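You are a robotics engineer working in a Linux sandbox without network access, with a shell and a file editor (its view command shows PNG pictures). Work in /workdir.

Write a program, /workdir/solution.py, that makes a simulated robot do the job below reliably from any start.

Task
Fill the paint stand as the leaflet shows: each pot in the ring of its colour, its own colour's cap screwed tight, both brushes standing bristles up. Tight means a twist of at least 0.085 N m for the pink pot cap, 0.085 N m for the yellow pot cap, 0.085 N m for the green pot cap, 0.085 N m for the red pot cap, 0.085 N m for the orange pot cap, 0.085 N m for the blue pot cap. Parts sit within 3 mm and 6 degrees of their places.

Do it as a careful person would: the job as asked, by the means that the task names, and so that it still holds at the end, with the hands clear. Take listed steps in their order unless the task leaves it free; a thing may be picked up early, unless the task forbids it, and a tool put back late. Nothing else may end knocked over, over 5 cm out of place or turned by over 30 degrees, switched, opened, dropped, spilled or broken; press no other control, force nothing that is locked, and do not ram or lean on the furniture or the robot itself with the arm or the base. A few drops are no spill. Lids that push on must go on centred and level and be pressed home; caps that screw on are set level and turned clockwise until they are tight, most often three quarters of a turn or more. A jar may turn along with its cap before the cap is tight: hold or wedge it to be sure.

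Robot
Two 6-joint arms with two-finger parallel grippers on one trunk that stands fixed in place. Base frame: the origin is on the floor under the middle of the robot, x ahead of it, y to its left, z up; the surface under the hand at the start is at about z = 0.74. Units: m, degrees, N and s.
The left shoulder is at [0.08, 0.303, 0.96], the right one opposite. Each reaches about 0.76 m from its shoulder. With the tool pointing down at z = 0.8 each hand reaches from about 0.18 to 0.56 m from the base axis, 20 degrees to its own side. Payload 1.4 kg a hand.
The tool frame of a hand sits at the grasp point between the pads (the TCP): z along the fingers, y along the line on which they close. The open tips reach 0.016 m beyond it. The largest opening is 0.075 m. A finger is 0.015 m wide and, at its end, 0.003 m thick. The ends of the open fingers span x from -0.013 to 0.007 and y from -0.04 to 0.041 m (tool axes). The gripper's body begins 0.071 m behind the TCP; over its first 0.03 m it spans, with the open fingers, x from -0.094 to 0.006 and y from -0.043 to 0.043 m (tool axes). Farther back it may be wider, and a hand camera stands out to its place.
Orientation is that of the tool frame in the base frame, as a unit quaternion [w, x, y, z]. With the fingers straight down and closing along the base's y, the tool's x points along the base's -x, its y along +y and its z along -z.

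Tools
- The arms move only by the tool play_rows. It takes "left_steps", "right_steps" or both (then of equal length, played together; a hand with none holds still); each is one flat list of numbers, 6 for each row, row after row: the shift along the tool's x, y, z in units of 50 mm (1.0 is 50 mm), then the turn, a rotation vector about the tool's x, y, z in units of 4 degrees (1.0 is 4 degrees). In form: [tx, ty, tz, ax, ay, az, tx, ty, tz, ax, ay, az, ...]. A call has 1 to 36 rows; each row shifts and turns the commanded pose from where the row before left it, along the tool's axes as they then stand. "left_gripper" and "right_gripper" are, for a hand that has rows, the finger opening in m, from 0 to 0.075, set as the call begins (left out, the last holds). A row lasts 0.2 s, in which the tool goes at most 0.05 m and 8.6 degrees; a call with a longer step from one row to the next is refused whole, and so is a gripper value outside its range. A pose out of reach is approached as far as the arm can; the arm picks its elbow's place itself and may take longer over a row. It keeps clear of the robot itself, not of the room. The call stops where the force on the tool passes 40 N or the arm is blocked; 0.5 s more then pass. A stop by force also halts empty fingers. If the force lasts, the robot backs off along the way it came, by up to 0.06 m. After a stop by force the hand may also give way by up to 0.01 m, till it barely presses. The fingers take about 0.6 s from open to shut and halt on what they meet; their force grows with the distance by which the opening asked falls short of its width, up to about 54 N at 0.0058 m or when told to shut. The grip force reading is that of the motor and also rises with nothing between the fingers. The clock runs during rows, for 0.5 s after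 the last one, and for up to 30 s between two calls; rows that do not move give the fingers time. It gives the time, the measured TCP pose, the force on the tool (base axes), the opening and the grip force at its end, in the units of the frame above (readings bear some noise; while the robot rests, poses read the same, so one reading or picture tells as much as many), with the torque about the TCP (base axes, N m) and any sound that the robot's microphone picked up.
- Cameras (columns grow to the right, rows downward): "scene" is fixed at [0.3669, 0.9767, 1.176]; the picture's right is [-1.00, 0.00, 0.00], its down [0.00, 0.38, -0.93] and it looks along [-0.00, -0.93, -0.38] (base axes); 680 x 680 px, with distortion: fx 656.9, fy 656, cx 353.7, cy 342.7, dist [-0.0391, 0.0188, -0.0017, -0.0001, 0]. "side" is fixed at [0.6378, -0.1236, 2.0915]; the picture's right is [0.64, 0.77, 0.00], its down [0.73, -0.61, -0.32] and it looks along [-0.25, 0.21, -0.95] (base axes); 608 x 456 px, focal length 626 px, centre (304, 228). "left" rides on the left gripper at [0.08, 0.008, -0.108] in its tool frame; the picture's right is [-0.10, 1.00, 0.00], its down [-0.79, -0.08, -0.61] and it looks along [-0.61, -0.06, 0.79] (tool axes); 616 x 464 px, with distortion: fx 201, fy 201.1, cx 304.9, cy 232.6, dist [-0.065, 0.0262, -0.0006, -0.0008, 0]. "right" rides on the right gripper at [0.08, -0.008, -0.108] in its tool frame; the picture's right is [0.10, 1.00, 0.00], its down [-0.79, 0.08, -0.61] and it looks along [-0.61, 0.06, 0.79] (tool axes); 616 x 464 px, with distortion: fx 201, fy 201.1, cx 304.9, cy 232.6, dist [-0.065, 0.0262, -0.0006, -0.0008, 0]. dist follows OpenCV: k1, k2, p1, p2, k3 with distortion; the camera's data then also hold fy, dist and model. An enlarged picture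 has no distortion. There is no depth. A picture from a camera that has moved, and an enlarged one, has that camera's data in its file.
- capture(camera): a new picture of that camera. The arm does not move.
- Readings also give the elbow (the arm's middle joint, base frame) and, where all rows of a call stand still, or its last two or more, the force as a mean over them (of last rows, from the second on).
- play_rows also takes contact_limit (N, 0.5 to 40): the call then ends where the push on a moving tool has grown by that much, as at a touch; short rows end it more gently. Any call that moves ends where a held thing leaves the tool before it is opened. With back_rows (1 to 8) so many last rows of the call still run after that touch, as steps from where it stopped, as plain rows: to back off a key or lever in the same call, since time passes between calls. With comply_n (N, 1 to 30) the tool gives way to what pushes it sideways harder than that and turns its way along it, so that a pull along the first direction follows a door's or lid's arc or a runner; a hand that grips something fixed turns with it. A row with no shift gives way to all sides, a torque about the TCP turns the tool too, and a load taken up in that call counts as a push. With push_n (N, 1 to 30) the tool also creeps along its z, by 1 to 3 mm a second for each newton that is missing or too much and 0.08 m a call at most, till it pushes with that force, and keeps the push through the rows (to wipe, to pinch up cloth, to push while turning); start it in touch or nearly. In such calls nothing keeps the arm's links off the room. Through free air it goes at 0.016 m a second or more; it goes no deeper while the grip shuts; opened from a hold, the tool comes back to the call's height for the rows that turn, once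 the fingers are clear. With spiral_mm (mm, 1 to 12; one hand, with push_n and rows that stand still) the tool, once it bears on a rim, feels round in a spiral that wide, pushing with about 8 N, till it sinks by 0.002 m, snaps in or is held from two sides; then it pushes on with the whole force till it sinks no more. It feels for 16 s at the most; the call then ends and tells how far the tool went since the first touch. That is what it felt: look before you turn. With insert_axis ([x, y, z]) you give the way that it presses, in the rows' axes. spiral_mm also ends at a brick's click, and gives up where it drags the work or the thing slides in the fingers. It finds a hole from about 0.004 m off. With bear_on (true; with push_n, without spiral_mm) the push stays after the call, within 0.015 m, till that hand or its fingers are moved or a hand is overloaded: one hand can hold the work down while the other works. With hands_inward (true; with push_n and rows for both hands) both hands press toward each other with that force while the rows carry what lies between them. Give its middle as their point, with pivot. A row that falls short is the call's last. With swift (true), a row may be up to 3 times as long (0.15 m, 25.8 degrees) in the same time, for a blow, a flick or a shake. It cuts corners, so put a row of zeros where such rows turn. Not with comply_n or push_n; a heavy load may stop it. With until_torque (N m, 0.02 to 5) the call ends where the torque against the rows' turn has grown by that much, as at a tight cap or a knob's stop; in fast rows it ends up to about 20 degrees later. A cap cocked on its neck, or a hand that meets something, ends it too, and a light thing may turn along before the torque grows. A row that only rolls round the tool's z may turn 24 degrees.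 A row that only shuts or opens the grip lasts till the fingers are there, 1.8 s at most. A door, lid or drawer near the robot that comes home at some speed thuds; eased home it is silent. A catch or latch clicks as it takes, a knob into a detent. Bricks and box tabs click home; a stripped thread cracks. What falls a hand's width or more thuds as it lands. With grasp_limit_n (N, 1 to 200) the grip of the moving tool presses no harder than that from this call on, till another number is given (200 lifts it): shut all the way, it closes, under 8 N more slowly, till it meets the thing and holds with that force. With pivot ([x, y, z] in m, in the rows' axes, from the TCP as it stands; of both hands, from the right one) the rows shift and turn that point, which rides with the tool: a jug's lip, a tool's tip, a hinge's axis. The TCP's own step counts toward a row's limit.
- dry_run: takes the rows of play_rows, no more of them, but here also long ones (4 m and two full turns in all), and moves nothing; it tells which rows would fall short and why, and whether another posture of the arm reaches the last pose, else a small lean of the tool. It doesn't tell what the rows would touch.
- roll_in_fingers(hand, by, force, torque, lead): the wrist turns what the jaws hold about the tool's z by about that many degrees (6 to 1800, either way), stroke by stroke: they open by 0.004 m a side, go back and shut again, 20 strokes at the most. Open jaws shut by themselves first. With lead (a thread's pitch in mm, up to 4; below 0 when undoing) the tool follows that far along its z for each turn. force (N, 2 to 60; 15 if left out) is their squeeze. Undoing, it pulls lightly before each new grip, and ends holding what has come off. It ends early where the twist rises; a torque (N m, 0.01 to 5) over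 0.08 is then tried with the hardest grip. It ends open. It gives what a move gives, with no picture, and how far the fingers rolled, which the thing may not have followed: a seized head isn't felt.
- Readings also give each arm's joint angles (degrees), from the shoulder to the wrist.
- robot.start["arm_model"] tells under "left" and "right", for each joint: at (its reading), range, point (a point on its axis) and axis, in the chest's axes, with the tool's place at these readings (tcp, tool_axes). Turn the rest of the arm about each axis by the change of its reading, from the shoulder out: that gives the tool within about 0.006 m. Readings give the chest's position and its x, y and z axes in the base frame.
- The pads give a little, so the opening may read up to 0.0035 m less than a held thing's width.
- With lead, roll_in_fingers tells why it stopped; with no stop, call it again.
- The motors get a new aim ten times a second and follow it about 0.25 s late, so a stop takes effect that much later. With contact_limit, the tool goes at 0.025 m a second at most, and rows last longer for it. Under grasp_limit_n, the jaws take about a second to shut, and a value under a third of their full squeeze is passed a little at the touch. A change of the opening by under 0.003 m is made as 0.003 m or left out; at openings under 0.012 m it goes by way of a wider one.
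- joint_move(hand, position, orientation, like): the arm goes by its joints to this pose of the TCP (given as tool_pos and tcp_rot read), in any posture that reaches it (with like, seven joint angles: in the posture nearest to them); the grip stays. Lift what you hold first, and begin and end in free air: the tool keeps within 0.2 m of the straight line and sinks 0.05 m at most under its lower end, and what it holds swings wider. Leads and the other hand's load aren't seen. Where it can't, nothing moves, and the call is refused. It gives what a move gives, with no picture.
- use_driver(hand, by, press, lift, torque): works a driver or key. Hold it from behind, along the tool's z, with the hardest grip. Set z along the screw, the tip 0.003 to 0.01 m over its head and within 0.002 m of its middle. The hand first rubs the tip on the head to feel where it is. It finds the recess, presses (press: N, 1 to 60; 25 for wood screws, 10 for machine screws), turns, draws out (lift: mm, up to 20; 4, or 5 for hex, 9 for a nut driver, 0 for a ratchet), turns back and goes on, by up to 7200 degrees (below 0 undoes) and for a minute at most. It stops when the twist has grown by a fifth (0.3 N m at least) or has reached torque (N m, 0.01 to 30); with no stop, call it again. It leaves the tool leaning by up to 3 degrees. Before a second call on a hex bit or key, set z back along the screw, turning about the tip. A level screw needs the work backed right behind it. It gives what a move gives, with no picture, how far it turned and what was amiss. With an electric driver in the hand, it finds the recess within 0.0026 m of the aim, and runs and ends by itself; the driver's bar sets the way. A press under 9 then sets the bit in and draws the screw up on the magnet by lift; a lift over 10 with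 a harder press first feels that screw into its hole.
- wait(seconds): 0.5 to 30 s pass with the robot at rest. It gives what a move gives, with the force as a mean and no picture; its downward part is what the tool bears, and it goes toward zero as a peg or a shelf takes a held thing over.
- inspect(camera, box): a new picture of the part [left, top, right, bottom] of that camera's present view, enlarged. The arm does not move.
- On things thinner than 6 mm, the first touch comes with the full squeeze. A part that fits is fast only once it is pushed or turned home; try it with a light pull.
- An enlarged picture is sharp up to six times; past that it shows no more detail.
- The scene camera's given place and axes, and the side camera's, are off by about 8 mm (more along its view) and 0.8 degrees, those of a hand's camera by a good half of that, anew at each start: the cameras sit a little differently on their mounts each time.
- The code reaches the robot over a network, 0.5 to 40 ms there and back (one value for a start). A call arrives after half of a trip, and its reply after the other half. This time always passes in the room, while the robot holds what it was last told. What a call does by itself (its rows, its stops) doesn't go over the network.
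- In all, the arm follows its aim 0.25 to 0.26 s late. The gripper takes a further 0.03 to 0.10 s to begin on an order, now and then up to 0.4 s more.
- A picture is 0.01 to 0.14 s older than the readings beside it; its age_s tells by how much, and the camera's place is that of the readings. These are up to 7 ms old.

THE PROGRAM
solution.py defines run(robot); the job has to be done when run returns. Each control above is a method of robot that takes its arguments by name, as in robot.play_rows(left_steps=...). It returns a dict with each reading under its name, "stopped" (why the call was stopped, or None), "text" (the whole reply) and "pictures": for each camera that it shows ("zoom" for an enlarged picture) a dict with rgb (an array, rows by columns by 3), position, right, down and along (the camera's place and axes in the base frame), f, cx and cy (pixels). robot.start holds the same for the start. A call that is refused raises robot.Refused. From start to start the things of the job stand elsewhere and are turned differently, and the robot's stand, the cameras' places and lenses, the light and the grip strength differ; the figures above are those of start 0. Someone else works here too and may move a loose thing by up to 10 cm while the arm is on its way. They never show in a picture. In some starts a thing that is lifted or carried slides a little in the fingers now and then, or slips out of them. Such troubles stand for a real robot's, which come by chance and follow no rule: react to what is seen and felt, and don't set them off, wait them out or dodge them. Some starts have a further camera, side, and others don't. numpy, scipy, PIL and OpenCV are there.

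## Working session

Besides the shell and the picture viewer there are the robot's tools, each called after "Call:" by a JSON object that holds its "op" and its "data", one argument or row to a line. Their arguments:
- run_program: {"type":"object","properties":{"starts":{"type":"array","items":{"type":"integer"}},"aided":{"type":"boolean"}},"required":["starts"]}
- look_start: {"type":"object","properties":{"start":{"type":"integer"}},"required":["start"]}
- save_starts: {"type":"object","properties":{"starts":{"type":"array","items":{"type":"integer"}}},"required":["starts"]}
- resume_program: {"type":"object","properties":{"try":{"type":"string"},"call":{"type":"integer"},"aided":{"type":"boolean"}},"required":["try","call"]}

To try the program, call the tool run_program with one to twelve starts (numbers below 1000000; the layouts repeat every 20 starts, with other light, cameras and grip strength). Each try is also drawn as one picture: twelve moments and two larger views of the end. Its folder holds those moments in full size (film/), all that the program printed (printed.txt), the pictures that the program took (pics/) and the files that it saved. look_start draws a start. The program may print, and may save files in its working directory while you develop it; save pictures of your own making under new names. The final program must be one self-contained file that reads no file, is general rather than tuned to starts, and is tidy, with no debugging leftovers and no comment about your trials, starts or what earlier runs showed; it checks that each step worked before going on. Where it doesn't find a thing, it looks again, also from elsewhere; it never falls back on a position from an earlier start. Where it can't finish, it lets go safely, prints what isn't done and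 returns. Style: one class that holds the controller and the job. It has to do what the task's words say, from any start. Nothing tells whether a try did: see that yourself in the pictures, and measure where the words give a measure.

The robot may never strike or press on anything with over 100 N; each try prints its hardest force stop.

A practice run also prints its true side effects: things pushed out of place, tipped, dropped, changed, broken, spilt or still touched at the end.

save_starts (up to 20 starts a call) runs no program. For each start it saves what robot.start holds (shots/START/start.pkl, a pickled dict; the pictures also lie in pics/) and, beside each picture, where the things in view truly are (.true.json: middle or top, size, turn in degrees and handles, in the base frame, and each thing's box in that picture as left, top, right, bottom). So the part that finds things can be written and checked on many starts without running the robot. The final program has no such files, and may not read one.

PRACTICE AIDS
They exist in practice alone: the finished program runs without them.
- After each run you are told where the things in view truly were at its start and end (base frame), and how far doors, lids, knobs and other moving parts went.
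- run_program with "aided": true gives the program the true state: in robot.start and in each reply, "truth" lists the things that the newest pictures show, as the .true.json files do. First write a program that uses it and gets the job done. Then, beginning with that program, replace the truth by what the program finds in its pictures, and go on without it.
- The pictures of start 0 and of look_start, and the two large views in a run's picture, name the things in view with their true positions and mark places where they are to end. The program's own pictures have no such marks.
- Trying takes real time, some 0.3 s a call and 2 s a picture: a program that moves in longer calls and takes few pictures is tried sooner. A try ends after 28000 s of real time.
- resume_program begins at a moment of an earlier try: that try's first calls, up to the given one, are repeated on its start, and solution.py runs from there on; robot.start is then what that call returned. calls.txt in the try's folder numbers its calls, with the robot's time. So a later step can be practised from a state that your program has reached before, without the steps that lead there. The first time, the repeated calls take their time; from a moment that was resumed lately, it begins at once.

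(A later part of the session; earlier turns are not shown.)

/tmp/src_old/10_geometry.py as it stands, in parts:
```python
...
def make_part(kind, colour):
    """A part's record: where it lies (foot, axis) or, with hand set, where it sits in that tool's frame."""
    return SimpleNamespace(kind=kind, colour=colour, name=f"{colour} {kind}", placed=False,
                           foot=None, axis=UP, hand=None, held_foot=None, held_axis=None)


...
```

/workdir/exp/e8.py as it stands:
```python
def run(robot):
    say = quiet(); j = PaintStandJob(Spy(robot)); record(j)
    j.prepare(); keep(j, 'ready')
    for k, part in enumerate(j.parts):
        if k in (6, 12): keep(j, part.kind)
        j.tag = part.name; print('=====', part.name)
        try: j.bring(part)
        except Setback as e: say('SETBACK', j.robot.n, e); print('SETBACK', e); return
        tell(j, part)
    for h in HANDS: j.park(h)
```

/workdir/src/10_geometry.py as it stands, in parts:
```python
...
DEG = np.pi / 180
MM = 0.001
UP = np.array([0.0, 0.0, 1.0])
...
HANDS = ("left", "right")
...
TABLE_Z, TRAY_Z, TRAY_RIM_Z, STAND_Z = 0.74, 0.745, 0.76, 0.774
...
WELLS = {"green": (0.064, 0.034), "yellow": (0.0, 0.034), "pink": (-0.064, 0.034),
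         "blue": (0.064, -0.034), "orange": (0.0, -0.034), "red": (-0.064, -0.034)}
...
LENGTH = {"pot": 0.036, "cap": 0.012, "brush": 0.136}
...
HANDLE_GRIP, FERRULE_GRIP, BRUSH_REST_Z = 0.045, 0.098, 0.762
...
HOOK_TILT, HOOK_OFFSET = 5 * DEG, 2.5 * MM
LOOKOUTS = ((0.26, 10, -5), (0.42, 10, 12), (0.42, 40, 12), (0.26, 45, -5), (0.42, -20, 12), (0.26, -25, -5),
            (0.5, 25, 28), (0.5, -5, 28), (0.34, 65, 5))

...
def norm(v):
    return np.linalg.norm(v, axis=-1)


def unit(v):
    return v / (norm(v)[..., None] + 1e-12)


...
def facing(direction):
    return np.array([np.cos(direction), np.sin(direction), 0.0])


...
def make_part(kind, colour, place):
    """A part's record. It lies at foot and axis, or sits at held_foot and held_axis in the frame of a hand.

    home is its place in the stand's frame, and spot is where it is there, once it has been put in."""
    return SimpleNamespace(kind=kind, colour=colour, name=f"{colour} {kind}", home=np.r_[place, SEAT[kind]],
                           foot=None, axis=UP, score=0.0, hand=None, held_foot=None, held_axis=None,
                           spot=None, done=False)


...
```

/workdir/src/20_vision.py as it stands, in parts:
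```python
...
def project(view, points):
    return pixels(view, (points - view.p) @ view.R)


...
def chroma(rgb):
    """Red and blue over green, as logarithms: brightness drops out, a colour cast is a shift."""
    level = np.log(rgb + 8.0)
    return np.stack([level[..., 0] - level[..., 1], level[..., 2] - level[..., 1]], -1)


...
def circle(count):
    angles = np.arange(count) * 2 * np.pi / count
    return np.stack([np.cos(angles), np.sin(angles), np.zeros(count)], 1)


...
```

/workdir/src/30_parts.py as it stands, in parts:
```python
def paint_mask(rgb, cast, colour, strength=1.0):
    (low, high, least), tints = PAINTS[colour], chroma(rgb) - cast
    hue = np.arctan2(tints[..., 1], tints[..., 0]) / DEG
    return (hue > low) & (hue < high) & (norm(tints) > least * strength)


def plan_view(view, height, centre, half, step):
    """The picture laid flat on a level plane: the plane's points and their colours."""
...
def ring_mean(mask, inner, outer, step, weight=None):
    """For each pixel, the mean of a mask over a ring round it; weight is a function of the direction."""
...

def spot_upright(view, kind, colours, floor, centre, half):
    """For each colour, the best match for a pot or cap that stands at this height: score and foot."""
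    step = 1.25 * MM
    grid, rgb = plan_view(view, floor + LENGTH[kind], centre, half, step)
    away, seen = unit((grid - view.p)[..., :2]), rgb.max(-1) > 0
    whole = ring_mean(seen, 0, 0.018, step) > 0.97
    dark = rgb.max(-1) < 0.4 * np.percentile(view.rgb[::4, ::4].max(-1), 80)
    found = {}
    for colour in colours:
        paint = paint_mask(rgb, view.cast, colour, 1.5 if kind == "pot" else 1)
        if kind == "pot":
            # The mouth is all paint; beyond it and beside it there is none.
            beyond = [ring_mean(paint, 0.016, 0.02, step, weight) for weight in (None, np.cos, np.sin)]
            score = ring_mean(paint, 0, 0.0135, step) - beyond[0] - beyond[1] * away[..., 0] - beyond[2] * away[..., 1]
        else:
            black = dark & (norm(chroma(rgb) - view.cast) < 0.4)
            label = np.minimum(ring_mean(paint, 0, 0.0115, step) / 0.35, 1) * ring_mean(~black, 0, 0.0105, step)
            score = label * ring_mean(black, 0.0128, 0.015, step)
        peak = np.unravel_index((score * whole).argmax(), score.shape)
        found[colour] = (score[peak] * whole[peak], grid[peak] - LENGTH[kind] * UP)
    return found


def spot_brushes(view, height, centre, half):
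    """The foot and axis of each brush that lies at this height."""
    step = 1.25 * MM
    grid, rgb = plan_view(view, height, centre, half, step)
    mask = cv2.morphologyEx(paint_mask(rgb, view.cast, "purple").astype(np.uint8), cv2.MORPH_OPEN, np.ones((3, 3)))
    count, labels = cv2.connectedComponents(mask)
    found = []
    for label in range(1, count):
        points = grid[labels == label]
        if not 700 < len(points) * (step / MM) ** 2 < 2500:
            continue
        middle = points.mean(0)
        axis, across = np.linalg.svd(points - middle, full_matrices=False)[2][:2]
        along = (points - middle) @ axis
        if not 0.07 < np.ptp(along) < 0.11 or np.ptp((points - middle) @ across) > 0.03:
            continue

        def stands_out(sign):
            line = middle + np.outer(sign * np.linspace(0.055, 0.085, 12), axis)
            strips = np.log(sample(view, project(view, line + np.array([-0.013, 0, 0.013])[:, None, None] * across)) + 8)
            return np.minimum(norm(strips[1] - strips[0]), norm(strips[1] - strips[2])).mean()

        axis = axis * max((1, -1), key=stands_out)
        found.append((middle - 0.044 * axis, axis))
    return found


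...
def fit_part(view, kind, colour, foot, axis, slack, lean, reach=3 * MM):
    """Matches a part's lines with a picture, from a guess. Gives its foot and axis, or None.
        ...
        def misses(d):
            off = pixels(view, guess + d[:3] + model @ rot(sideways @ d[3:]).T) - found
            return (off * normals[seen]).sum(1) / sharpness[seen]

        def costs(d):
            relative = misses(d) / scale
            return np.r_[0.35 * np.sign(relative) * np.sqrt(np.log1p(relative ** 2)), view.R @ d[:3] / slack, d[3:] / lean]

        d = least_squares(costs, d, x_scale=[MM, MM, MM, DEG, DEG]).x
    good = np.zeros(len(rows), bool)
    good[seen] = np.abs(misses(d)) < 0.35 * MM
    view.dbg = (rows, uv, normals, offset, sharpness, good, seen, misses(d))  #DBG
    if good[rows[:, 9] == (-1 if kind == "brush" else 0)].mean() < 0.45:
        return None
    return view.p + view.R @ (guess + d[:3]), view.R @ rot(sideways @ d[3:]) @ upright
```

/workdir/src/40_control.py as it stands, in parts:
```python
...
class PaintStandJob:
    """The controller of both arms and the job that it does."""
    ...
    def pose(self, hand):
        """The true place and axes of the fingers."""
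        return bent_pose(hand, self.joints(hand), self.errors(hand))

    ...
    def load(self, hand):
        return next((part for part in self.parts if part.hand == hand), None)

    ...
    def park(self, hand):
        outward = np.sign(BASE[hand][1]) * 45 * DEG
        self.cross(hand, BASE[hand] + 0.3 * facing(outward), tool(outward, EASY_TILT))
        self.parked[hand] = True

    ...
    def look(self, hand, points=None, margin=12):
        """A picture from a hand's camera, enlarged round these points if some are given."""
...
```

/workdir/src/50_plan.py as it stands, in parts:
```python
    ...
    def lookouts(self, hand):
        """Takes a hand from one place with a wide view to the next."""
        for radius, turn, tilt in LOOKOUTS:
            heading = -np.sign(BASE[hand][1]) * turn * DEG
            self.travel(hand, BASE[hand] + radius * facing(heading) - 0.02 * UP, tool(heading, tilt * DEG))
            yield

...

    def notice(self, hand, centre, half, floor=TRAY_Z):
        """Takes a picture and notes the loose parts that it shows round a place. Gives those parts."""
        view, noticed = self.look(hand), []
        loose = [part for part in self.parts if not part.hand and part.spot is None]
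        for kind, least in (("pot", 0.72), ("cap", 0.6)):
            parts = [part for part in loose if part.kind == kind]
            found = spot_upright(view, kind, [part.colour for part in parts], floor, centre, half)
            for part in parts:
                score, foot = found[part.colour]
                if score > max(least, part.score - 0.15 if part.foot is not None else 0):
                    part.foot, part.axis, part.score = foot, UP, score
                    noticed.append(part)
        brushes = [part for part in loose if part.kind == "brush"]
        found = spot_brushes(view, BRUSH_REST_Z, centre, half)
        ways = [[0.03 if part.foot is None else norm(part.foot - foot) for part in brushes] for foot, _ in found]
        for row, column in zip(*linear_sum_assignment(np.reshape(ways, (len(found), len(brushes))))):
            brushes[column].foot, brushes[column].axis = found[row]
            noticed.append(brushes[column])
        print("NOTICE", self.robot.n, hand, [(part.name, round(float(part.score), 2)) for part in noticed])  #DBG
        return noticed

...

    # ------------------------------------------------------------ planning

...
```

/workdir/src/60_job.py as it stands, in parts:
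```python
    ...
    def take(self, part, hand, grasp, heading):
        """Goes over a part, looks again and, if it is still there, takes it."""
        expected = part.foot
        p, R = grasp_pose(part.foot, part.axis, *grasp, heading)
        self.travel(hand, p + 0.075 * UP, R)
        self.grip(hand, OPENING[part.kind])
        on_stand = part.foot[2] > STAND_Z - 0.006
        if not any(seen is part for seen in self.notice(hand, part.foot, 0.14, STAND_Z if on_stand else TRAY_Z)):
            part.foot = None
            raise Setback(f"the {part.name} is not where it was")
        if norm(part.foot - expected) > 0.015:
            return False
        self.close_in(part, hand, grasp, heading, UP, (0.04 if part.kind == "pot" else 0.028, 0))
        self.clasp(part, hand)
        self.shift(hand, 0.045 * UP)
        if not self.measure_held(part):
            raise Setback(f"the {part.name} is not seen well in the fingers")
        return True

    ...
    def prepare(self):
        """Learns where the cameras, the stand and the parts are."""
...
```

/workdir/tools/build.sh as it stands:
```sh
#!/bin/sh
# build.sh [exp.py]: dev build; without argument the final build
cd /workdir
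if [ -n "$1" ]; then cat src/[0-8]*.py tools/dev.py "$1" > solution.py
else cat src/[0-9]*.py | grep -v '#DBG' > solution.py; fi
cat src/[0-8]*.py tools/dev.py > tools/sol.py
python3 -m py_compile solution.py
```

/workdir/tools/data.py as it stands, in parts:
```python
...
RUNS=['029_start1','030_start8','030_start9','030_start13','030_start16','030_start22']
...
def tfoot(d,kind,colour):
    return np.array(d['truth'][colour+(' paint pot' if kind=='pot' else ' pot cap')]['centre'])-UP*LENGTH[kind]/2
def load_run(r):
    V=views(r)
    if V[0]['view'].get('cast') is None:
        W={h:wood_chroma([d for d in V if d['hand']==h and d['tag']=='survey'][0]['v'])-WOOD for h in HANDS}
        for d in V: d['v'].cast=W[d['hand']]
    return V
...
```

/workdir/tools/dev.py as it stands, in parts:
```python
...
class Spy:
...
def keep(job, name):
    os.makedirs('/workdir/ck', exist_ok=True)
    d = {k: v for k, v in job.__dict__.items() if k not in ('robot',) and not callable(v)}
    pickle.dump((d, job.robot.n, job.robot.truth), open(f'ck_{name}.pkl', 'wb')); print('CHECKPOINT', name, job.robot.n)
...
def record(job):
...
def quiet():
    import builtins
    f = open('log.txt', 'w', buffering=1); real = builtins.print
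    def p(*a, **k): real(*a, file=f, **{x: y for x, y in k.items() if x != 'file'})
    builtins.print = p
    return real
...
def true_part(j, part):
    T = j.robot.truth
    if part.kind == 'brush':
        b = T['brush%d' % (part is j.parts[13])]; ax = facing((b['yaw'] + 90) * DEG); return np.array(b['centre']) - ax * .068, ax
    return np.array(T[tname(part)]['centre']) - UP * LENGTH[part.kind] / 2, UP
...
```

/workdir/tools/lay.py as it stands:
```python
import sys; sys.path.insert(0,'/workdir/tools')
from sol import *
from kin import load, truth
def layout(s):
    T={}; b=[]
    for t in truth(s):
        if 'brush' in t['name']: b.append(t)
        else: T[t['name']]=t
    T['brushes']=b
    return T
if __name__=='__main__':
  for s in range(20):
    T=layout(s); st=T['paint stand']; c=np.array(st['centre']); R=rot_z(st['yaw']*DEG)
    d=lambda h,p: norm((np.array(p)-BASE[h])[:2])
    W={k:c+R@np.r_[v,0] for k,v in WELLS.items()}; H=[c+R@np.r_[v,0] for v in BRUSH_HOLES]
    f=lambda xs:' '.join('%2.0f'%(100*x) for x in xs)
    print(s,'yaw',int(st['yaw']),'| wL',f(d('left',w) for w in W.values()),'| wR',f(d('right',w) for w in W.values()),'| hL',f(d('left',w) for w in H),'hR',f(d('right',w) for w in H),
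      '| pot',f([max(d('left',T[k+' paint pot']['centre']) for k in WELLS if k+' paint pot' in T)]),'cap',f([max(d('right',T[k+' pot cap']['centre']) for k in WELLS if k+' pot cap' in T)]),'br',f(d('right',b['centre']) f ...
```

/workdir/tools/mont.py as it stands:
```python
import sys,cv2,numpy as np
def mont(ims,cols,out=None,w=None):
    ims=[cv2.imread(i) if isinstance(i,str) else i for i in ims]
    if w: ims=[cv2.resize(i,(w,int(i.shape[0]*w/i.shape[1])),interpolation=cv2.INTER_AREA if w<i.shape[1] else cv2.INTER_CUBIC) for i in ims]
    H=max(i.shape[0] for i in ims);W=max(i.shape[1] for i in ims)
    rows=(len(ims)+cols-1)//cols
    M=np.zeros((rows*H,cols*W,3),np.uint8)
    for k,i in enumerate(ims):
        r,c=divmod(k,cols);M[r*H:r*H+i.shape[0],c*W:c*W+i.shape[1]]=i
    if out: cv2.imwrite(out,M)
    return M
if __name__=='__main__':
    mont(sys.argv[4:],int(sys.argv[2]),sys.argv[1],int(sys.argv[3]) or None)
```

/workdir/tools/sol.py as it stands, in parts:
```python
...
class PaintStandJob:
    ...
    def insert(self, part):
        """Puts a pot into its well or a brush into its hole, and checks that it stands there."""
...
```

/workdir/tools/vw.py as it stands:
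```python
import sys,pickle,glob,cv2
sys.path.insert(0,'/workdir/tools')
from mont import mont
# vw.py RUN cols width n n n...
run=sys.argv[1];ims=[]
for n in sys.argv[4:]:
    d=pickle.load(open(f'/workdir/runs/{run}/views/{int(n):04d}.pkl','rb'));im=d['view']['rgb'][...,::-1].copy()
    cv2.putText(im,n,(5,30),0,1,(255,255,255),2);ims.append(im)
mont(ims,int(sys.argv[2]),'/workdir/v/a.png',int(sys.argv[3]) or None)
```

Call:
{"op": "run_program", "data": {
  "starts": [0],
  "aided": true
}}

```text
start 0: the program ran to its end; ended at 486 s after 312 calls; force stops 0; side effects: none; picture: runs/031_start0/film.png
truly, at the start (base frame, m): paint stand middle [0.387, 0.136, 0.757], turned 97.0 degrees; pink paint pot middle [0.472, 0.471, 0.763], turned -38.0 degrees; yellow paint pot middle [0.312, 0.465, 0.763], turned -138.0 degrees; green paint pot middle [0.373, 0.372, 0.763], turned 10.0 degrees; red paint pot middle [0.476, 0.381, 0.763], turned -13.0 degrees; orange paint pot middle [0.316, 0.375, 0.763], turned -113.0 degrees; blue paint pot middle [0.413, 0.476, 0.763], turned -74.0 degrees; chubby brush middle [0.356, -0.199, 0.762], turned -92.0 degrees; chubby brush middle [0.355, -0.245, 0.762], turned -92.0 degrees; pink pot cap middle [0.294, -0.148, 0.751], turned -132.0 degrees; yellow pot cap middle [0.446, -0.153, 0.751], turned -52.0 degrees; green pot cap middle [0.356, -0.096, 0.751], turned -112.0 degrees; red pot cap middle [0.28, -0.094, 0.751], turned -152.0 degrees; orange pot cap middle [0.37, -0.15, 0.751], turned -92.0 degrees; blue pot cap middle [0.432, -0.098, 0.751], turned -72.0 degrees; cap tray middle [0.361, -0.164, 0.75], turned -92.0 degrees
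truly, at the end (base frame, m): paint stand middle [0.387, 0.136, 0.757], turned 96.0 degrees; pink paint pot middle [0.36, 0.069, 0.779], turned -100.0 degrees; yellow paint pot middle [0.353, 0.133, 0.779], turned -33.0 degrees; green paint pot middle [0.346, 0.196, 0.779], turned 148.0 degrees; red paint pot middle [0.428, 0.075, 0.779], turned -57.0 degrees; orange paint pot middle [0.421, 0.139, 0.779], turned -175.0 degrees; blue paint pot middle [0.413, 0.204, 0.779], turned -117.0 degrees; chubby brush middle [0.356, -0.199, 0.762], turned -92.0 degrees; chubby brush middle [0.355, -0.245, 0.762], turned -92.0 degrees; pink pot cap middle [0.294, -0.148, 0.751], turned -132.0 degrees; yellow pot cap middle [0.353, 0.133, 0.794], turned 159.0 degrees; green pot cap middle [0.346, 0.196, 0.794], turned 127.0 degrees; red pot cap middle [0.28, -0.094, 0.751], turned -152.0 degrees; orange pot cap middle [0.37, -0.151, 0.751], turned -92.0 degrees; blue pot cap middle [0.432, -0.098, 0.751], turned -72.0 degrees; cap tray middle [0.361, -0.164, 0.75], turned -92.0 degrees
SETBACK 312 the pink cap is not where it was
```

```bash
cd /workdir && cut -c1-200 runs/031_start0/log.txt | awk '/===== yellow pot/{s=1} /===== green cap/{s=0} !s' | grep -v '^TIPS\|^ '; grep -h 'TRUE\|INSERT\|SEATED\|^AT' runs/031_start0/log.txt | head -24
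```

```text
STAND left 3.8206072 [0.3975 0.1375 1.7453]
LEARN 21 left [ 1.75 -0.1  -1.52] [1.3 0.1 1. ] 1.0 [ 0.3855  0.135  98.8393]
LEARN 23 left [0.88 0.54 0.66] [ 7.9 -3.2  1.1] 5.8 [ 0.3757  0.1328 96.0994]
LEARN 25 left [-0.01  0.03  0.26] [ 2.3 -0.4  0.3] 1.1 [ 0.3751  0.1333 96.1943]
LEARN 27 left [ 0.58 -0.27  0.07] [-0.9  0.4  1.5] 8.3 [ 0.3774  0.1349 96.1371]
LEARN 29 left [-0.27 -0.1  -0.06] [0.  0.3 1.8] 3.9 [ 0.3753  0.1359 96.3749]
LEARN 31 left [0.09 0.02 0.36] [-1.1 -0.8 -1. ] 9.6 [ 0.3746  0.1369 96.6073]
LEARN 34 right [ 0.6  -0.85 -0.31] [ 8.4 -8.4 -4.4] 4.4 [ 0.376   0.1379 96.838 ]
LEARN 36 right [ 0.61 -0.02 -0.47] [-0.1  1.8  2.8] 5.8 [ 0.3777  0.1397 97.1861]
LEARN 38 right [ 0.02 -0.12 -0.07] [-2.1 -0.9 -0.2] 1.8 [ 0.3782  0.1403 97.332 ]
LEARN 40 right [ 0.05  0.25 -0.24] [ 0.9  0.5 -0.6] 7.6 [ 0.379   0.1413 97.5548]
LEARN 42 right [-0.2  -0.41  0.18] [-2.9  1.2 -0.7] 10.9 [ 0.3787  0.1412 97.5029]
NOTICE 45 left [('green pot', 0.82), ('orange pot', 0.94), ('red pot', 0.98)]
NOTICE 47 left [('red pot', 0.98)]
NOTICE 49 left [('green cap', 0.71), ('pink cap', 0.62), ('red cap', 0.68), ('purple brush', 0.0)]
NOTICE 51 left [('red cap', 0.63)]
NOTICE 53 left [('pink pot', 0.99), ('blue pot', 0.96), ('red pot', 1.0)]
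NOTICE 55 left [('yellow pot', 0.95), ('pink pot', 0.96), ('orange pot', 0.9)]
NOTICE 58 right [('purple brush', 0.0), ('purple brush', 0.0)]
NOTICE 60 right [('green cap', 0.87), ('blue cap', 0.64), ('orange cap', 0.86)]
NOTICE 62 right [('green cap', 0.94), ('yellow cap', 0.64)]
CHECKPOINT ready 62
===== green pot
ROUTE green pot 0.0 left 0.023 15 14 None
NOTICE 66 left [('green pot', 0.79), ('yellow pot', 1.0), ('blue pot', 0.94), ('orange pot', 0.99), ('red pot', 0.96)]
MEASURE 67 green pot (10, 10, 6) (array([ 2. , -0.3,  0.5]), np.float64(1.9))
MEASURE 69 green pot (10, 10, 6) (array([-0.5,  2.3,  1.3]), np.float64(0.8))
AT 70 [ 0.4 -0.6 -0.8]
CLASP 71 green pot 0.0308
MEASURE 73 green pot (3, 3, 3) (array([ 1.9,  0.8, -0.2]), np.float64(0.9))
LEARN 75 left [ 0.05  0.13 -0.1 ] [ 0.9 -0.6 -0.1] 2.8 [ 0.3789  0.1409 97.4826]
MEASURE 76 green pot (3, 3, 3) (array([-0.2,  0.1,  0.2]), np.float64(0.5))
LEARN 78 left [0.15 0.03 0.1 ] [-0.1 -1.2 -0.2] 1.8 [ 0.379   0.1409 97.4804]
MEASURE 79 green pot (3, 3, 3) (array([-0.8,  0.2,  0.4]), np.float64(0.6))
INSERT 80 [-1.1  0.7  0.9]
SEATED 81 [-1.1  0.2  0.9]
LEARN 84 left [ 0.1  -0.01  0.09] [-0.2 -0.7 -0.2] 1.2 [ 0.3789  0.1409 97.4825]
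MEASURE 85 green pot (2, 2, 1) (array([-0.2,  0.6,  0.3]), np.float64(0.4))
TRUE green pot [ 0.5 -0.6  0. ] 0 seen [0.6 0.1 0. ]
===== green cap
ROUTE green cap 0.0 left 0.008 15 -54 None
NOTICE 198 left [('green cap', 0.86), ('pink cap', 0.91), ('blue cap', 0.63), ('red cap', 0.84)]
MEASURE 199 green cap (10, 10, 6) (array([ 0.6, -0.8, -1.2]), np.float64(1.0))
MEASURE 201 green cap (10, 10, 6) (array([0.9, 0.9, 0.7]), np.float64(1.1))
AT 202 [-0.2  0.1 -1.3]
CLASP 203 green cap 0.0311
MEASURE 205 green cap (3, 3, 3) (array([ 0.1, -0.4,  0.2]), np.float64(0.5))
LEARN 207 left [-0.04 -0.26  0.07] [-1.7 -0.3 -0.1] 8.2 [ 0.378   0.1416 97.5815]
MEASURE 208 green pot (1.5, 1.5, 0.2) (array([ 0.4, -0.2,  0. ]), np.float64(0.2))
MEASURE 209 green cap (3, 3, 3) (array([ 0. ,  0. , -0.1]), np.float64(0.3))
LEARN 211 left [-0.09 -0.1   0.01] [-0.6  0.   0. ] 1.2 [ 0.378   0.1417 97.5851]
LEARN 213 left [-0.1  -0.05  0.04] [-0.1  0.3  0. ] 0.5 [ 0.3779  0.1417 97.5867]
MEASURE 214 green cap (3, 3, 0.05) (array([-3. ,  0.4, -0. ]), np.float64(1.9))
TOUCH 214 [-6.3 -0.5 -0. ]
HOOK 215 [-0.9  0.1 -6.4]
STROKE 220 0 100 0.0311 [-2.2, 0.9, 7.3] [0.01, -0.13, 0.06] ('rel -160 pot -33', [0.346, 0.196, 0.796], 1, 0)
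STROKE 226 100 100 0.0315 [-3.1, -0.3, 8.1] [0.08, -0.09, 0.09] ('rel 102 pot -35', [0.345, 0.196, 0.795], 1, 0)
STROKE 232 200 100 0.0315 [-2.4, -0.6, 9.1] [0.03, -0.06, 0.08] ('rel 4 pot -37', [0.345, 0.196, 0.794], 0, 0)
STROKE 238 300 100 0.0315 [-1.7, -1.3, 9.1] [0.04, -0.1, 0.12] ('rel -4 pot -129', [0.345, 0.196, 0.794], 1, 0)
STROKE 244 400 100 0.0311 [-10.7, 2.9, 22.8] [0.1, 0.13, 0.18] ('rel -20 pot 149', [0.347, 0.196, 0.794], 0, 0)
LEARN 250 left [-0.01 -0.01  0.02] [-0.1 -0.3  0.3] 0.6 [ 0.3779  0.1417 97.5881]
MEASURE 251 green cap (2, 2, 1) (array([ 0. ,  0.7, -0.7]), np.float64(1.4))
TRUE green cap [-0.   0.5  0. ] 0 seen [ 0.7 -0.1  0. ]
===== yellow cap
ROUTE yellow cap 1.6 right 0.008 20 52 None
NOTICE 255 right [('yellow cap', 0.63), ('blue cap', 0.69), ('orange cap', 0.93)]
MEASURE 256 yellow cap (10, 10, 6) (array([ 3. ,  3.4, -3.6]), np.float64(0.5))
MEASURE 258 yellow cap (10, 10, 6) (array([ 1.2, -1.3,  0.6]), np.float64(0.6))
AT 259 [ 0.5  0.2 -0.9]
CLASP 260 yellow cap 0.0311
MEASURE 262 yellow cap (3, 3, 3) (array([ 0.5,  0.8, -0.1]), np.float64(0.5))
LEARN 264 right [-0.07 -0.07 -0.08] [-1.2 -0.2 -0.4] 2.9 [ 0.378   0.1417 97.5973]
MEASURE 265 yellow pot (1.5, 1.5, 0.2) (array([0.6, 0.2, 0.1]), np.float64(0.6))
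MEASURE 266 yellow cap (3, 3, 3) (array([ 0. ,  0.1, -0. ]), np.float64(0.2))
LEARN 268 right [-0.05 -0.15 -0.07] [-1.9 -0.2 -0.6] 6.0 [ 0.378   0.1417 97.6061]
LEARN 270 right [-0.02 -0.07 -0.05] [-1.2 -0.3 -0.4] 3.0 [ 0.378   0.1418 97.6129]
MEASURE 271 yellow cap (3, 3, 0.05) (array([-0.7, -2.4, -0. ]), np.float64(1.1))
TOUCH 271 [-4.7 -1.5 -0. ]
HOOK 272 [-2.2 -0.5 -6.7]
STROKE 277 0 100 0.0315 [-1.3, -4.3, 9.6] [0.08, 0.02, 0.04] ('rel 54 pot 144', [0.353, 0.131, 0.796], 0, 0)
STROKE 283 100 100 0.0315 [-1.5, -4.5, 9.3] [0.08, 0.01, 0.07] ('rel -45 pot 143', [0.352, 0.131, 0.795], 1, 0)
STROKE 289 200 100 0.0315 [-1.4, -3.9, 9.3] [0.14, 0.03, 0.06] ('rel -142 pot 139', [0.352, 0.132, 0.795], 1, 1)
STROKE 295 300 100 0.0311 [-1.5, -4.1, 10.5] [0.16, 0.04, 0.08] ('rel -154 pot 53', [0.352, 0.132, 0.795], 2, 2)
STROKE 301 400 100 0.0308 [-4.4, -7.4, 24.7] [-0.16, 0.13, 0.12] ('rel -168 pot -32', [0.354, 0.133, 0.794], 2, 2)
LEARN 307 right [-0.02  0.12 -0.2 ] [ 1.4 -0.7  0.5] 5.3 [ 0.378   0.1418 97.6133]
MEASURE 308 yellow cap (2, 2, 1) (array([ 0.4,  1.2, -0.8]), np.float64(0.8))
TRUE yellow cap [0.6 0.1 0. ] 0 seen [ 1.1 -0.5  0. ]
===== pink cap
ROUTE pink cap 0.0 left 0.008 15 -63 None
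NOTICE 312 left [('red cap', 0.9), ('purple brush', 0.0)]
SETBACK the pink cap is not where it was
AT 70 [ 0.4 -0.6 -0.8]
INSERT 80 [-1.1  0.7  0.9]
SEATED 81 [-1.1  0.2  0.9]
TRUE green pot [ 0.5 -0.6  0. ] 0 seen [0.6 0.1 0. ]
AT 92 [ 2.3 -0.5 -0.8]
INSERT 102 [-1.8 -0.2  0.4]
SEATED 103 [-1.7 -0.4  0.6]
TRUE yellow pot [0.3 1.2 0. ] 0 seen [0.6 1.4 0. ]
AT 114 [ 0.4 -0.4 -0.1]
INSERT 124 [-0.9  0.3  1.3]
SEATED 125 [-1.  -0.1  1.3]
TRUE pink pot [-0.2  1.1  0. ] 0 seen [-0.4 -0.   0. ]
AT 136 [ 1.  -0.3 -0.2]
INSERT 146 [-1.   0.5  1.2]
SEATED 147 [-0.9  0.6  1.3]
TRUE blue pot [ 0.3 -0.1  0. ] 0 seen [-0.2 -0.3  0. ]
AT 158 [1.7 0.  0.8]
INSERT 168 [-0.4  0.4  1.5]
SEATED 169 [-0.4  1.   1.2]
TRUE orange pot [-1.2 -0.1  0. ] 0 seen [ 0. -0.  0.]
AT 180 [ 0.5 -0.3 -0.2]
INSERT 190 [-1.1 -0.4  1.4]
SEATED 191 [-1.  -0.3  1.4]
TRUE red pot [-1.5  0.7  0. ] 0 seen [-0.4 -0.1  0. ]
```

```bash
cd /workdir && python3 tools/vw.py 031_start0 2 560 312 58 60 255
```

```text
(no output)
```

View /workdir/v/a.png

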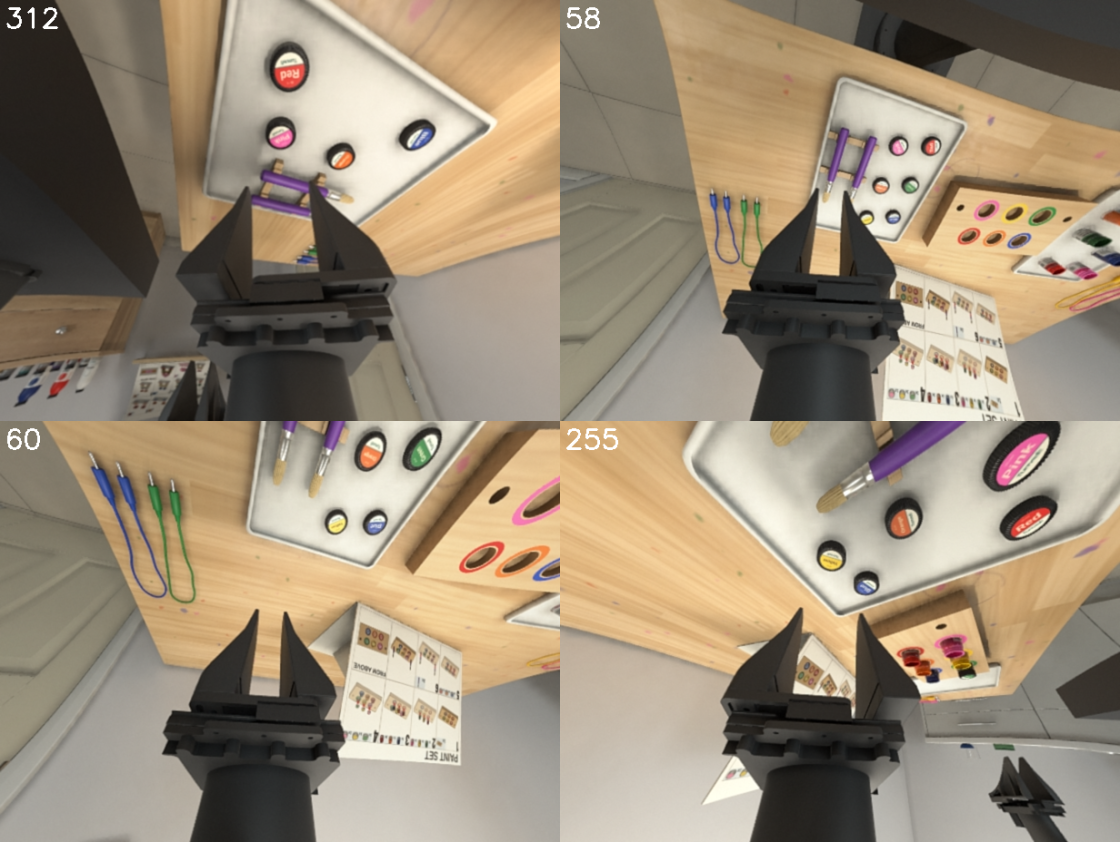

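```bash
cd /workdir && ls shots/0 shots/0/pics; python3 tools/mont.py v/a.png 4 340 shots/0/pics/*scene.png shots/8/pics/*scene.png shots/16/pics/*scene.png shots/10/pics/*scene.png $(ls shots/{0,8,16,10,1,2,3}/pics/*side.png 2>/dev/null | head -4)
```

```text
shots/0:
pics
start.pkl

shots/0/pics:
000_left.json
000_left.png
000_left.true.json
000_right.json
000_right.png
000_right.true.json
000_scene.json
000_scene.png
000_scene.true.json
000_side.json
000_side.png
000_side.true.json
```

View /workdir/v/a.png

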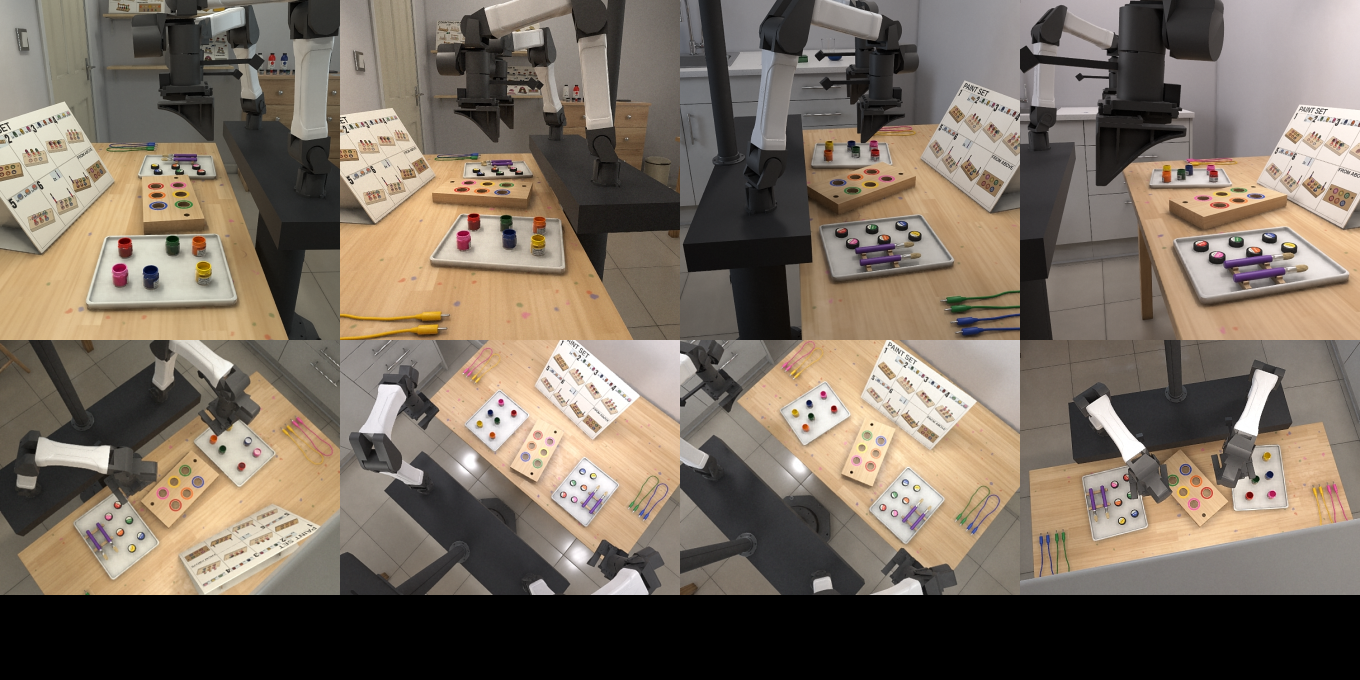

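```bash
cd /workdir && cat > tools/t5.py <<'EOF'
import sys; sys.path.insert(0,'/workdir/tools')
from lay import *
for s,near,far,top in ((0,(82,508),(208,338),(134,204)),(8,(28,447),(184,353),(116,203)),(16,(630,424),(484,304),(574,158)),(10,(640,436),(474,340),(550,205))):
    c=load(s)['pictures']['scene']; R=np.c_[c['right'],c['down'],c['along']]; P=np.array(c['position'])
    ray=lambda u:R@np.r_[(np.array(u)-[c['cx'],c['cy']])/c['f'],1]
    a,b=[P+ray(u)*(0.74-P[2])/ray(u)[2] for u in (near,far)]; d=unit(a-b); r=ray(top); t=P+r*((b-P)@d)/(r@d)
    T=layout(s); print(s,a,b,t,'stand',T['paint stand']['centre'],'tray',T['cap tray']['centre'],T['cap tray']['yaw'])
for s in range(20):
    T=layout(s); pots=np.array([T[k+' paint pot']['centre'] for k in WELLS if k+' paint pot' in T]); print(s,T['paint stand']['centre'][:2],T['paint stand']['yaw'],T['cap tray']['centre'][:2],T['cap tray']['yaw'],pots.mean(0)[:2])
EOF
python3 tools/t5.py
```

```text
0 [0.6609 0.3826 0.74  ] [ 0.6252 -0.1157  0.74  ] [ 0.7299 -0.1232  0.9771] stand [0.387, 0.136, 0.757] tray [0.361, -0.164, 0.75] -92.0Traceback (most recent call last):
  File "/workdir/tools/t5.py", line 7, in <module>
    T=layout(s); print(s,a,b,t,'stand',T['paint stand']['centre'],'tray',T['cap tray']['centre'],T['cap tray']['yaw'])
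                                                                         ~^^^^^^^^^^^^
KeyError: 'cap tray'
```

```bash
cd /workdir && sed -i "s/,'tray',T\['cap tray'\]\['centre'\],T\['cap tray'\]\['yaw'\])/)/; s/T\['cap tray'\]\['centre'\]\[:2\],T\['cap tray'\]\['yaw'\],/np.mean([b['centre'] for b in T['brushes']],0)[:2],T['brushes'][0]['yaw'],/" tools/t5.py && python3 tools/t5.py
```

```text
0 [0.6609 0.3826 0.74  ] [ 0.6252 -0.1157  0.74  ] [ 0.7299 -0.1232  0.9771] stand [0.387, 0.136, 0.757]
8 [0.7136 0.2331 0.74  ] [ 0.5965 -0.1706  0.74  ] [ 0.7056 -0.2022  1.0285] stand [0.363, 0.077, 0.757]
16 [ 0.6796 -0.1564  0.74  ] [0.6131 0.3453 0.74  ] [0.7727 0.3665 1.0069] stand [0.328, -0.01, 0.757]
10 [ 0.8187 -0.2433  0.74  ] [0.8354 0.2602 0.74  ] [0.9781 0.2555 0.9931] stand [0.579, -0.087, 0.757]
0 [0.387, 0.136] 97.0 [ 0.3555 -0.222 ] -92.0 [0.3937 0.4233]
1 [0.54, 0.043] -169.0 [ 0.531 -0.323] -90.0 [0.5278 0.3115]
2 [0.534, -0.04] 13.0 [ 0.531 -0.373] -90.0 [0.5145 0.2908]
3 [0.381, 0.043] 27.0 [ 0.3665 -0.3275] -101.0 [0.3972 0.3192]
4 [0.489, 0.073] 127.0 [ 0.481 -0.273] -90.0 [0.4888 0.3738]
5 [0.571, -0.091] 160.0 [ 0.5105 -0.419 ] -88.0 [0.524  0.2357]
6 [0.47, 0.099] 12.0 [ 0.412 -0.273] -92.0 [0.411  0.3823]
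7 [0.451, -0.024] -21.0 [ 0.439 -0.376] -88.0 [0.441  0.2883]
8 [0.363, 0.077] 167.0 [ 0.3225 -0.271 ] -86.0 [0.3087 0.359 ]
9 [0.575, 0.037] -24.0 [ 0.531 -0.318] -88.0 [0.532  0.3212]
10 [0.579, -0.087] 20.0 [ 0.5125 -0.43  ] -90.0 [0.5472 0.2373]
11 [0.48, 0.017] 161.0 [ 0.487 -0.327] -85.0 [0.4768 0.32  ]
12 [0.388, 0.067] 17.0 [ 0.37  -0.317] -97.0 [0.3753 0.3508]
13 [0.571, -0.016] -78.0 [ 0.4625 -0.375 ] -93.0 [0.4962 0.2877]
14 [0.482, -0.02] 97.0 [ 0.3635 -0.379 ] -86.0 [0.3757 0.2877]
15 [0.486, 0.083] -78.0 [ 0.4245 -0.278 ] -92.0 [0.4337 0.3807]
16 [0.328, -0.01] -149.0 [ 0.329  -0.3735] -86.0 [0.3337 0.276 ]
17 [0.532, 0.113] -92.0 [ 0.484 -0.225] -93.0 [0.5038 0.4275]
18 [0.509, -0.078] -99.0 [ 0.472 -0.427] -91.0 [0.493  0.2348]
19 [0.432, 0.183] -16.0 [ 0.4325 -0.22  ] -92.0 [0.4353 0.436 ]
```

```bash
cd /workdir && python3 - <<'EOF'
p='src/30_parts.py'; s=open(p).read()
a=s.index('def spot_upright'); b=s.index('def spot_brushes')
s=s[:a]+'''def spot_upright(view, kind, colours, floor, centre, half):
    """For each colour, the best match for a pot or cap that stands at this height: score and foot."""
    step = 1.25 * MM
    grid, rgb = plan_view(view, floor + LENGTH[kind], centre, half, step)
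    away, shape = unit((grid - view.p)[..., :2]), ring_mean(rgb.max(-1) > 0, 0, 0.018, step) > 0.97
    if kind == "cap":
        # A label, partly white, in a rim that is dark all round.
        level = rgb.mean(-1) / np.percentile(view.rgb[::4, ::4].mean(-1), 80)
        dark = np.clip((0.8 - level) / 0.45, 0, 1)
        rim, *sides = [ring_mean(dark, 0.0128, 0.015, step, weight) for weight in (None, np.cos, np.sin)]
        shape = shape * (rim - np.hypot(*sides)) * np.minimum(ring_mean(level > 0.45, 0, 0.0105, step) / 0.2, 1)
    found = {}
    for colour in colours:
        paint = paint_mask(rgb, view.cast, colour, 1.5 if kind == "pot" else 0.8)
        if kind == "pot":
            # The mouth is all paint; beyond it and beside it there is none.
            beyond = [ring_mean(paint, 0.016, 0.02, step, weight) for weight in (None, np.cos, np.sin)]
            score = ring_mean(paint, 0, 0.0135, step) - beyond[0] - beyond[1] * away[..., 0] - beyond[2] * away[..., 1]
        else:
            score = np.minimum(ring_mean(paint, 0, 0.0115, step) / 0.35, 1) * ring_mean(paint | (level > 0.45), 0, 0.0105, step)
        peak = np.unravel_index((score * shape).argmax(), score.shape)
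        found[colour] = (score[peak] * shape[peak], grid[peak] - LENGTH[kind] * UP)
    return found


'''+s[b:]
open(p,'w').write(s)
EOF
cat > tools/t6.py <<'EOF'
from data import *
S={k:([],[]) for k in('pot','cap')}; bad=[]
for r in sys.argv[1:] or RUNS+['031_start0']:
    V=[d for d in load_run(r) if d['v'].f[0]<230]
    for d in V:
        v=d['v']; c=v.p+.14*unit(v.R[:,2]*[1,1,0])
        for k in S:
            f=spot_upright(v,k,WELLS,TRAY_Z,c,.22)
            for col,(s,p) in f.items():
                try: tr=tfoot(d,k,col)
                except KeyError: continue
                ok=norm((p-tr)[:2])<.07; way=tr+UP*LENGTH[k]-v.p; ang=np.degrees(np.arccos(-unit(way)[2])); u=project(v,tr)
                if tr[2]>.75: continue
                if not ok: S[k][1].append(s)
                if not ok and s>.55: bad.append(('false',r,d['n'],k,col,round(float(s),2),np.round(p[:2],2)))
                if ang<55 and 30<u[0]<586 and 30<u[1]<215 and np.abs(tr-c)[:2].max()<.15:
                    S[k][0].append(s*ok)
                    if s*ok<.6: bad.append(('miss',r,d['n'],k,col,round(float(s),2),ok,round(ang),np.round(u)))
for k in S: print(k,len(S[k][0]),np.percentile(S[k][0],[1,5,20,50]),np.percentile(S[k][1],[50,90,99,100]))
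for b in bad[:30]: print(*b)
EOF
tools/build.sh exp/e8.py; python3 tools/t6.py
```

```text
pot 149 [0.2616 0.5661 0.8989 0.9699] [0.1555 0.4265 0.8732 0.9466]
cap 233 [0.     0.5046 0.7895 0.8901] [0.4188 0.7748 0.8426 0.8796]
false 029_start1 13 cap orange 0.74 [0.43 0.09]
false 029_start1 13 cap red 0.7 [0.62 0.26]
false 029_start1 15 cap orange 0.73 [ 0.32 -0.08]
miss 029_start1 27 cap green 0.4 True 45 [356. 187.]
miss 029_start1 27 cap pink 0.25 True 36 [334. 156.]
miss 029_start1 27 cap orange 0.22 True 45 [325. 191.]
miss 029_start1 27 cap red 0.34 True 37 [370. 151.]
miss 029_start1 29 cap red 0.59 True 38 [208. 126.]
miss 029_start1 53 pot blue 0.54 True 17 [333. 116.]
false 029_start1 53 cap pink 0.62 [0.61 0.35]
false 029_start1 53 cap blue 0.82 [0.53 0.35]
false 029_start1 53 cap orange 0.84 [0.44 0.26]
false 029_start1 58 cap yellow 0.6 [0.45 0.36]
false 029_start1 58 cap orange 0.79 [0.45 0.26]
false 029_start1 58 cap red 0.79 [0.64 0.25]
false 029_start1 63 cap pink 0.71 [0.61 0.35]
false 029_start1 63 cap orange 0.79 [0.6  0.15]
false 029_start1 63 cap red 0.6 [0.61 0.25]
false 029_start1 68 cap pink 0.59 [0.6  0.39]
false 029_start1 68 cap red 0.61 [0.6  0.26]
false 029_start1 73 cap yellow 0.56 [0.46 0.36]
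false 029_start1 73 cap orange 0.81 [0.39 0.1 ]
false 029_start1 73 cap red 0.77 [0.64 0.25]
false 029_start1 78 cap pink 0.55 [0.61 0.39]
false 029_start1 78 cap orange 0.78 [0.57 0.14]
false 029_start1 78 cap red 0.73 [0.61 0.26]
false 029_start1 90 pot green 0.8 [ 0.6  -0.45]
false 029_start1 95 pot green 0.85 [ 0.57 -0.43]
false 029_start1 100 pot green 0.6 [ 0.58 -0.4 ]
false 029_start1 105 pot green 0.9 [ 0.58 -0.41]
```

```bash
cd /workdir && python3 - <<'EOF'
p='src/30_parts.py'; s=open(p).read()
a=s.index('def spot_upright'); b=s.index('def spot_brushes')
s=s[:a]+'''def spot_upright(view, kind, colours, floor, centre, half):
    """For each colour, the best match for a pot or cap that stands at this height: score and foot."""
    step = 1.25 * MM
    grid, rgb = plan_view(view, floor + LENGTH[kind], centre, half + 0.02, step)
    away, whole = unit((grid - view.p)[..., :2]), ring_mean(rgb.max(-1) > 0, 0, 0.018, step) > 0.97
    dark = rgb.max(-1) < 0.45 * np.percentile(view.rgb[::4, ::4].max(-1), 80)
    black, found = dark & (norm(chroma(rgb) - view.cast) < 0.5), {}
    for colour in colours:
        paint = paint_mask(rgb, view.cast, colour, 1.5 if kind == "pot" else 0.9)
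        if kind == "pot":
            # The mouth is all paint; beyond it and beside it there is none.
            beyond = [ring_mean(paint, 0.016, 0.02, step, weight) for weight in (None, np.cos, np.sin)]
            score = ring_mean(paint, 0, 0.0135, step) - beyond[0] - beyond[1] * away[..., 0] - beyond[2] * away[..., 1]
        else:
            # A coloured and white label in a black rim.
            label = np.minimum(ring_mean(paint, 0, 0.0115, step) / 0.35, 1) * ring_mean(~black, 0, 0.0105, step)
            score = label * ring_mean(black, 0.0128, 0.015, step)
        peak = np.unravel_index((score * whole).argmax(), score.shape)
        found[colour] = (score[peak] * whole[peak], grid[peak] - LENGTH[kind] * UP)
    return found


'''+s[b:]
s=s.replace("good[seen] = np.abs(misses(d)) < 0.35 * MM","good[seen] = np.abs(misses(d)) < np.maximum(0.35 * MM, 0.8 / sharpness[seen])")
open(p,'w').write(s)
p='src/50_plan.py'; s=open(p).read()
a=s.index('    def notice'); b=s.index('    # ------------------------------------------------------------ planning')
s=s[:a]+'''    def notice(self, hand, centre, half):
        """Notes the loose parts that an enlarged picture of a place shows, and gives them."""
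        view, noticed = self.look(hand, centre + half * circle(8)), []
        loose = [part for part in self.parts if not part.hand and part.spot is None]
        floor = STAND_Z if centre[2] > STAND_Z - 0.006 else TRAY_Z
        for kind in ("pot", "cap"):
            parts = [part for part in loose if part.kind == kind]
            found = spot_upright(view, kind, [part.colour for part in parts], floor, centre, half)
            for part in parts:
                score, foot = found[part.colour]
                if score > 0.6 and fit_part(view, kind, part.colour, foot, UP, np.array([10, 10, 6]) * MM, 2 * DEG):
                    part.foot, part.axis = foot, UP
                    noticed.append(part)
        brushes = [part for part in loose if part.kind == "brush"]
        found = spot_brushes(view, BRUSH_REST_Z, centre, half + 0.05)
        ways = [[0.03 if part.foot is None else norm(part.foot - foot) for part in brushes] for foot, _ in found]
        for row, column in zip(*linear_sum_assignment(np.reshape(ways, (len(found), len(brushes))))):
            brushes[column].foot, brushes[column].axis = found[row]
            noticed.append(brushes[column])
        print("NOTICE", self.robot.n, hand, [part.name for part in noticed])  #DBG
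        return noticed

    def search(self, hand, parts):
        """Looks round with a hand till the places of these parts are known."""
        for heading in self.lookouts(hand):
            ahead = np.r_[self.pose(hand)[0][:2], TRAY_Z] + 0.04 * facing(heading)
            for aside in (0, 0.14, -0.14):
                self.notice(hand, ahead + aside * facing(heading + np.pi / 2), 0.12)
                if all(part.foot is not None for part in parts):
                    return True
        return False

'''+s[b:]
s=s.replace('''        """Takes a hand from one place with a wide view to the next."""''','''        """Takes a hand from one place with a wide view to the next, and gives its heading at each."""''').replace("            yield\n","            yield heading\n")
open(p,'w').write(s)
p='src/60_job.py'; s=open(p).read()
s=s.replace('''        on_stand = part.foot[2] > STAND_Z - 0.006
        if not any(seen is part for seen in self.notice(hand, part.foot, 0.14, STAND_Z if on_stand else TRAY_Z)):
''','''        middle = part.foot + 0.05 * part.axis * [1, 1, 0]
        if not any(seen is part for half in (0.075, 0.14) for seen in self.notice(hand, middle, half)):
''')
open(p,'w').write(s)
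p='src/10_geometry.py'; s=open(p).read()
s=s.replace("foot=None, axis=UP, score=0.0, hand","foot=None, axis=UP, hand")
s=s.replace('''LOOKOUTS = ((0.26, 10, -5), (0.42, 10, 12), (0.42, 40, 12), (0.26, 45, -5), (0.42, -20, 12), (0.26, -25, -5),
            (0.5, 25, 28), (0.5, -5, 28), (0.34, 65, 5))''','''LOOKOUTS = ((0.26, 0, -5), (0.41, 0, 10), (0.41, 30, 10), (0.26, 40, -5), (0.49, 5, 25), (0.49, 35, 25),
            (0.38, -30, 10), (0.34, 65, 5))''')
open(p,'w').write(s)
EOF
cat > exp/e9.py <<'EOF'
def run(robot):
    say = quiet(); j = PaintStandJob(Spy(robot)); record(j)
    j.prepare(); keep(j, 'ready')
    for h in HANDS: j.park(h)
    say('err', [None if p.foot is None else int(min(norm(p.foot - true_part(j, q)[0]) for q in j.parts if q.name == p.name) * 1e3) for p in j.parts])
EOF
tools/build.sh exp/e9.py
```

```text
(no output)
```

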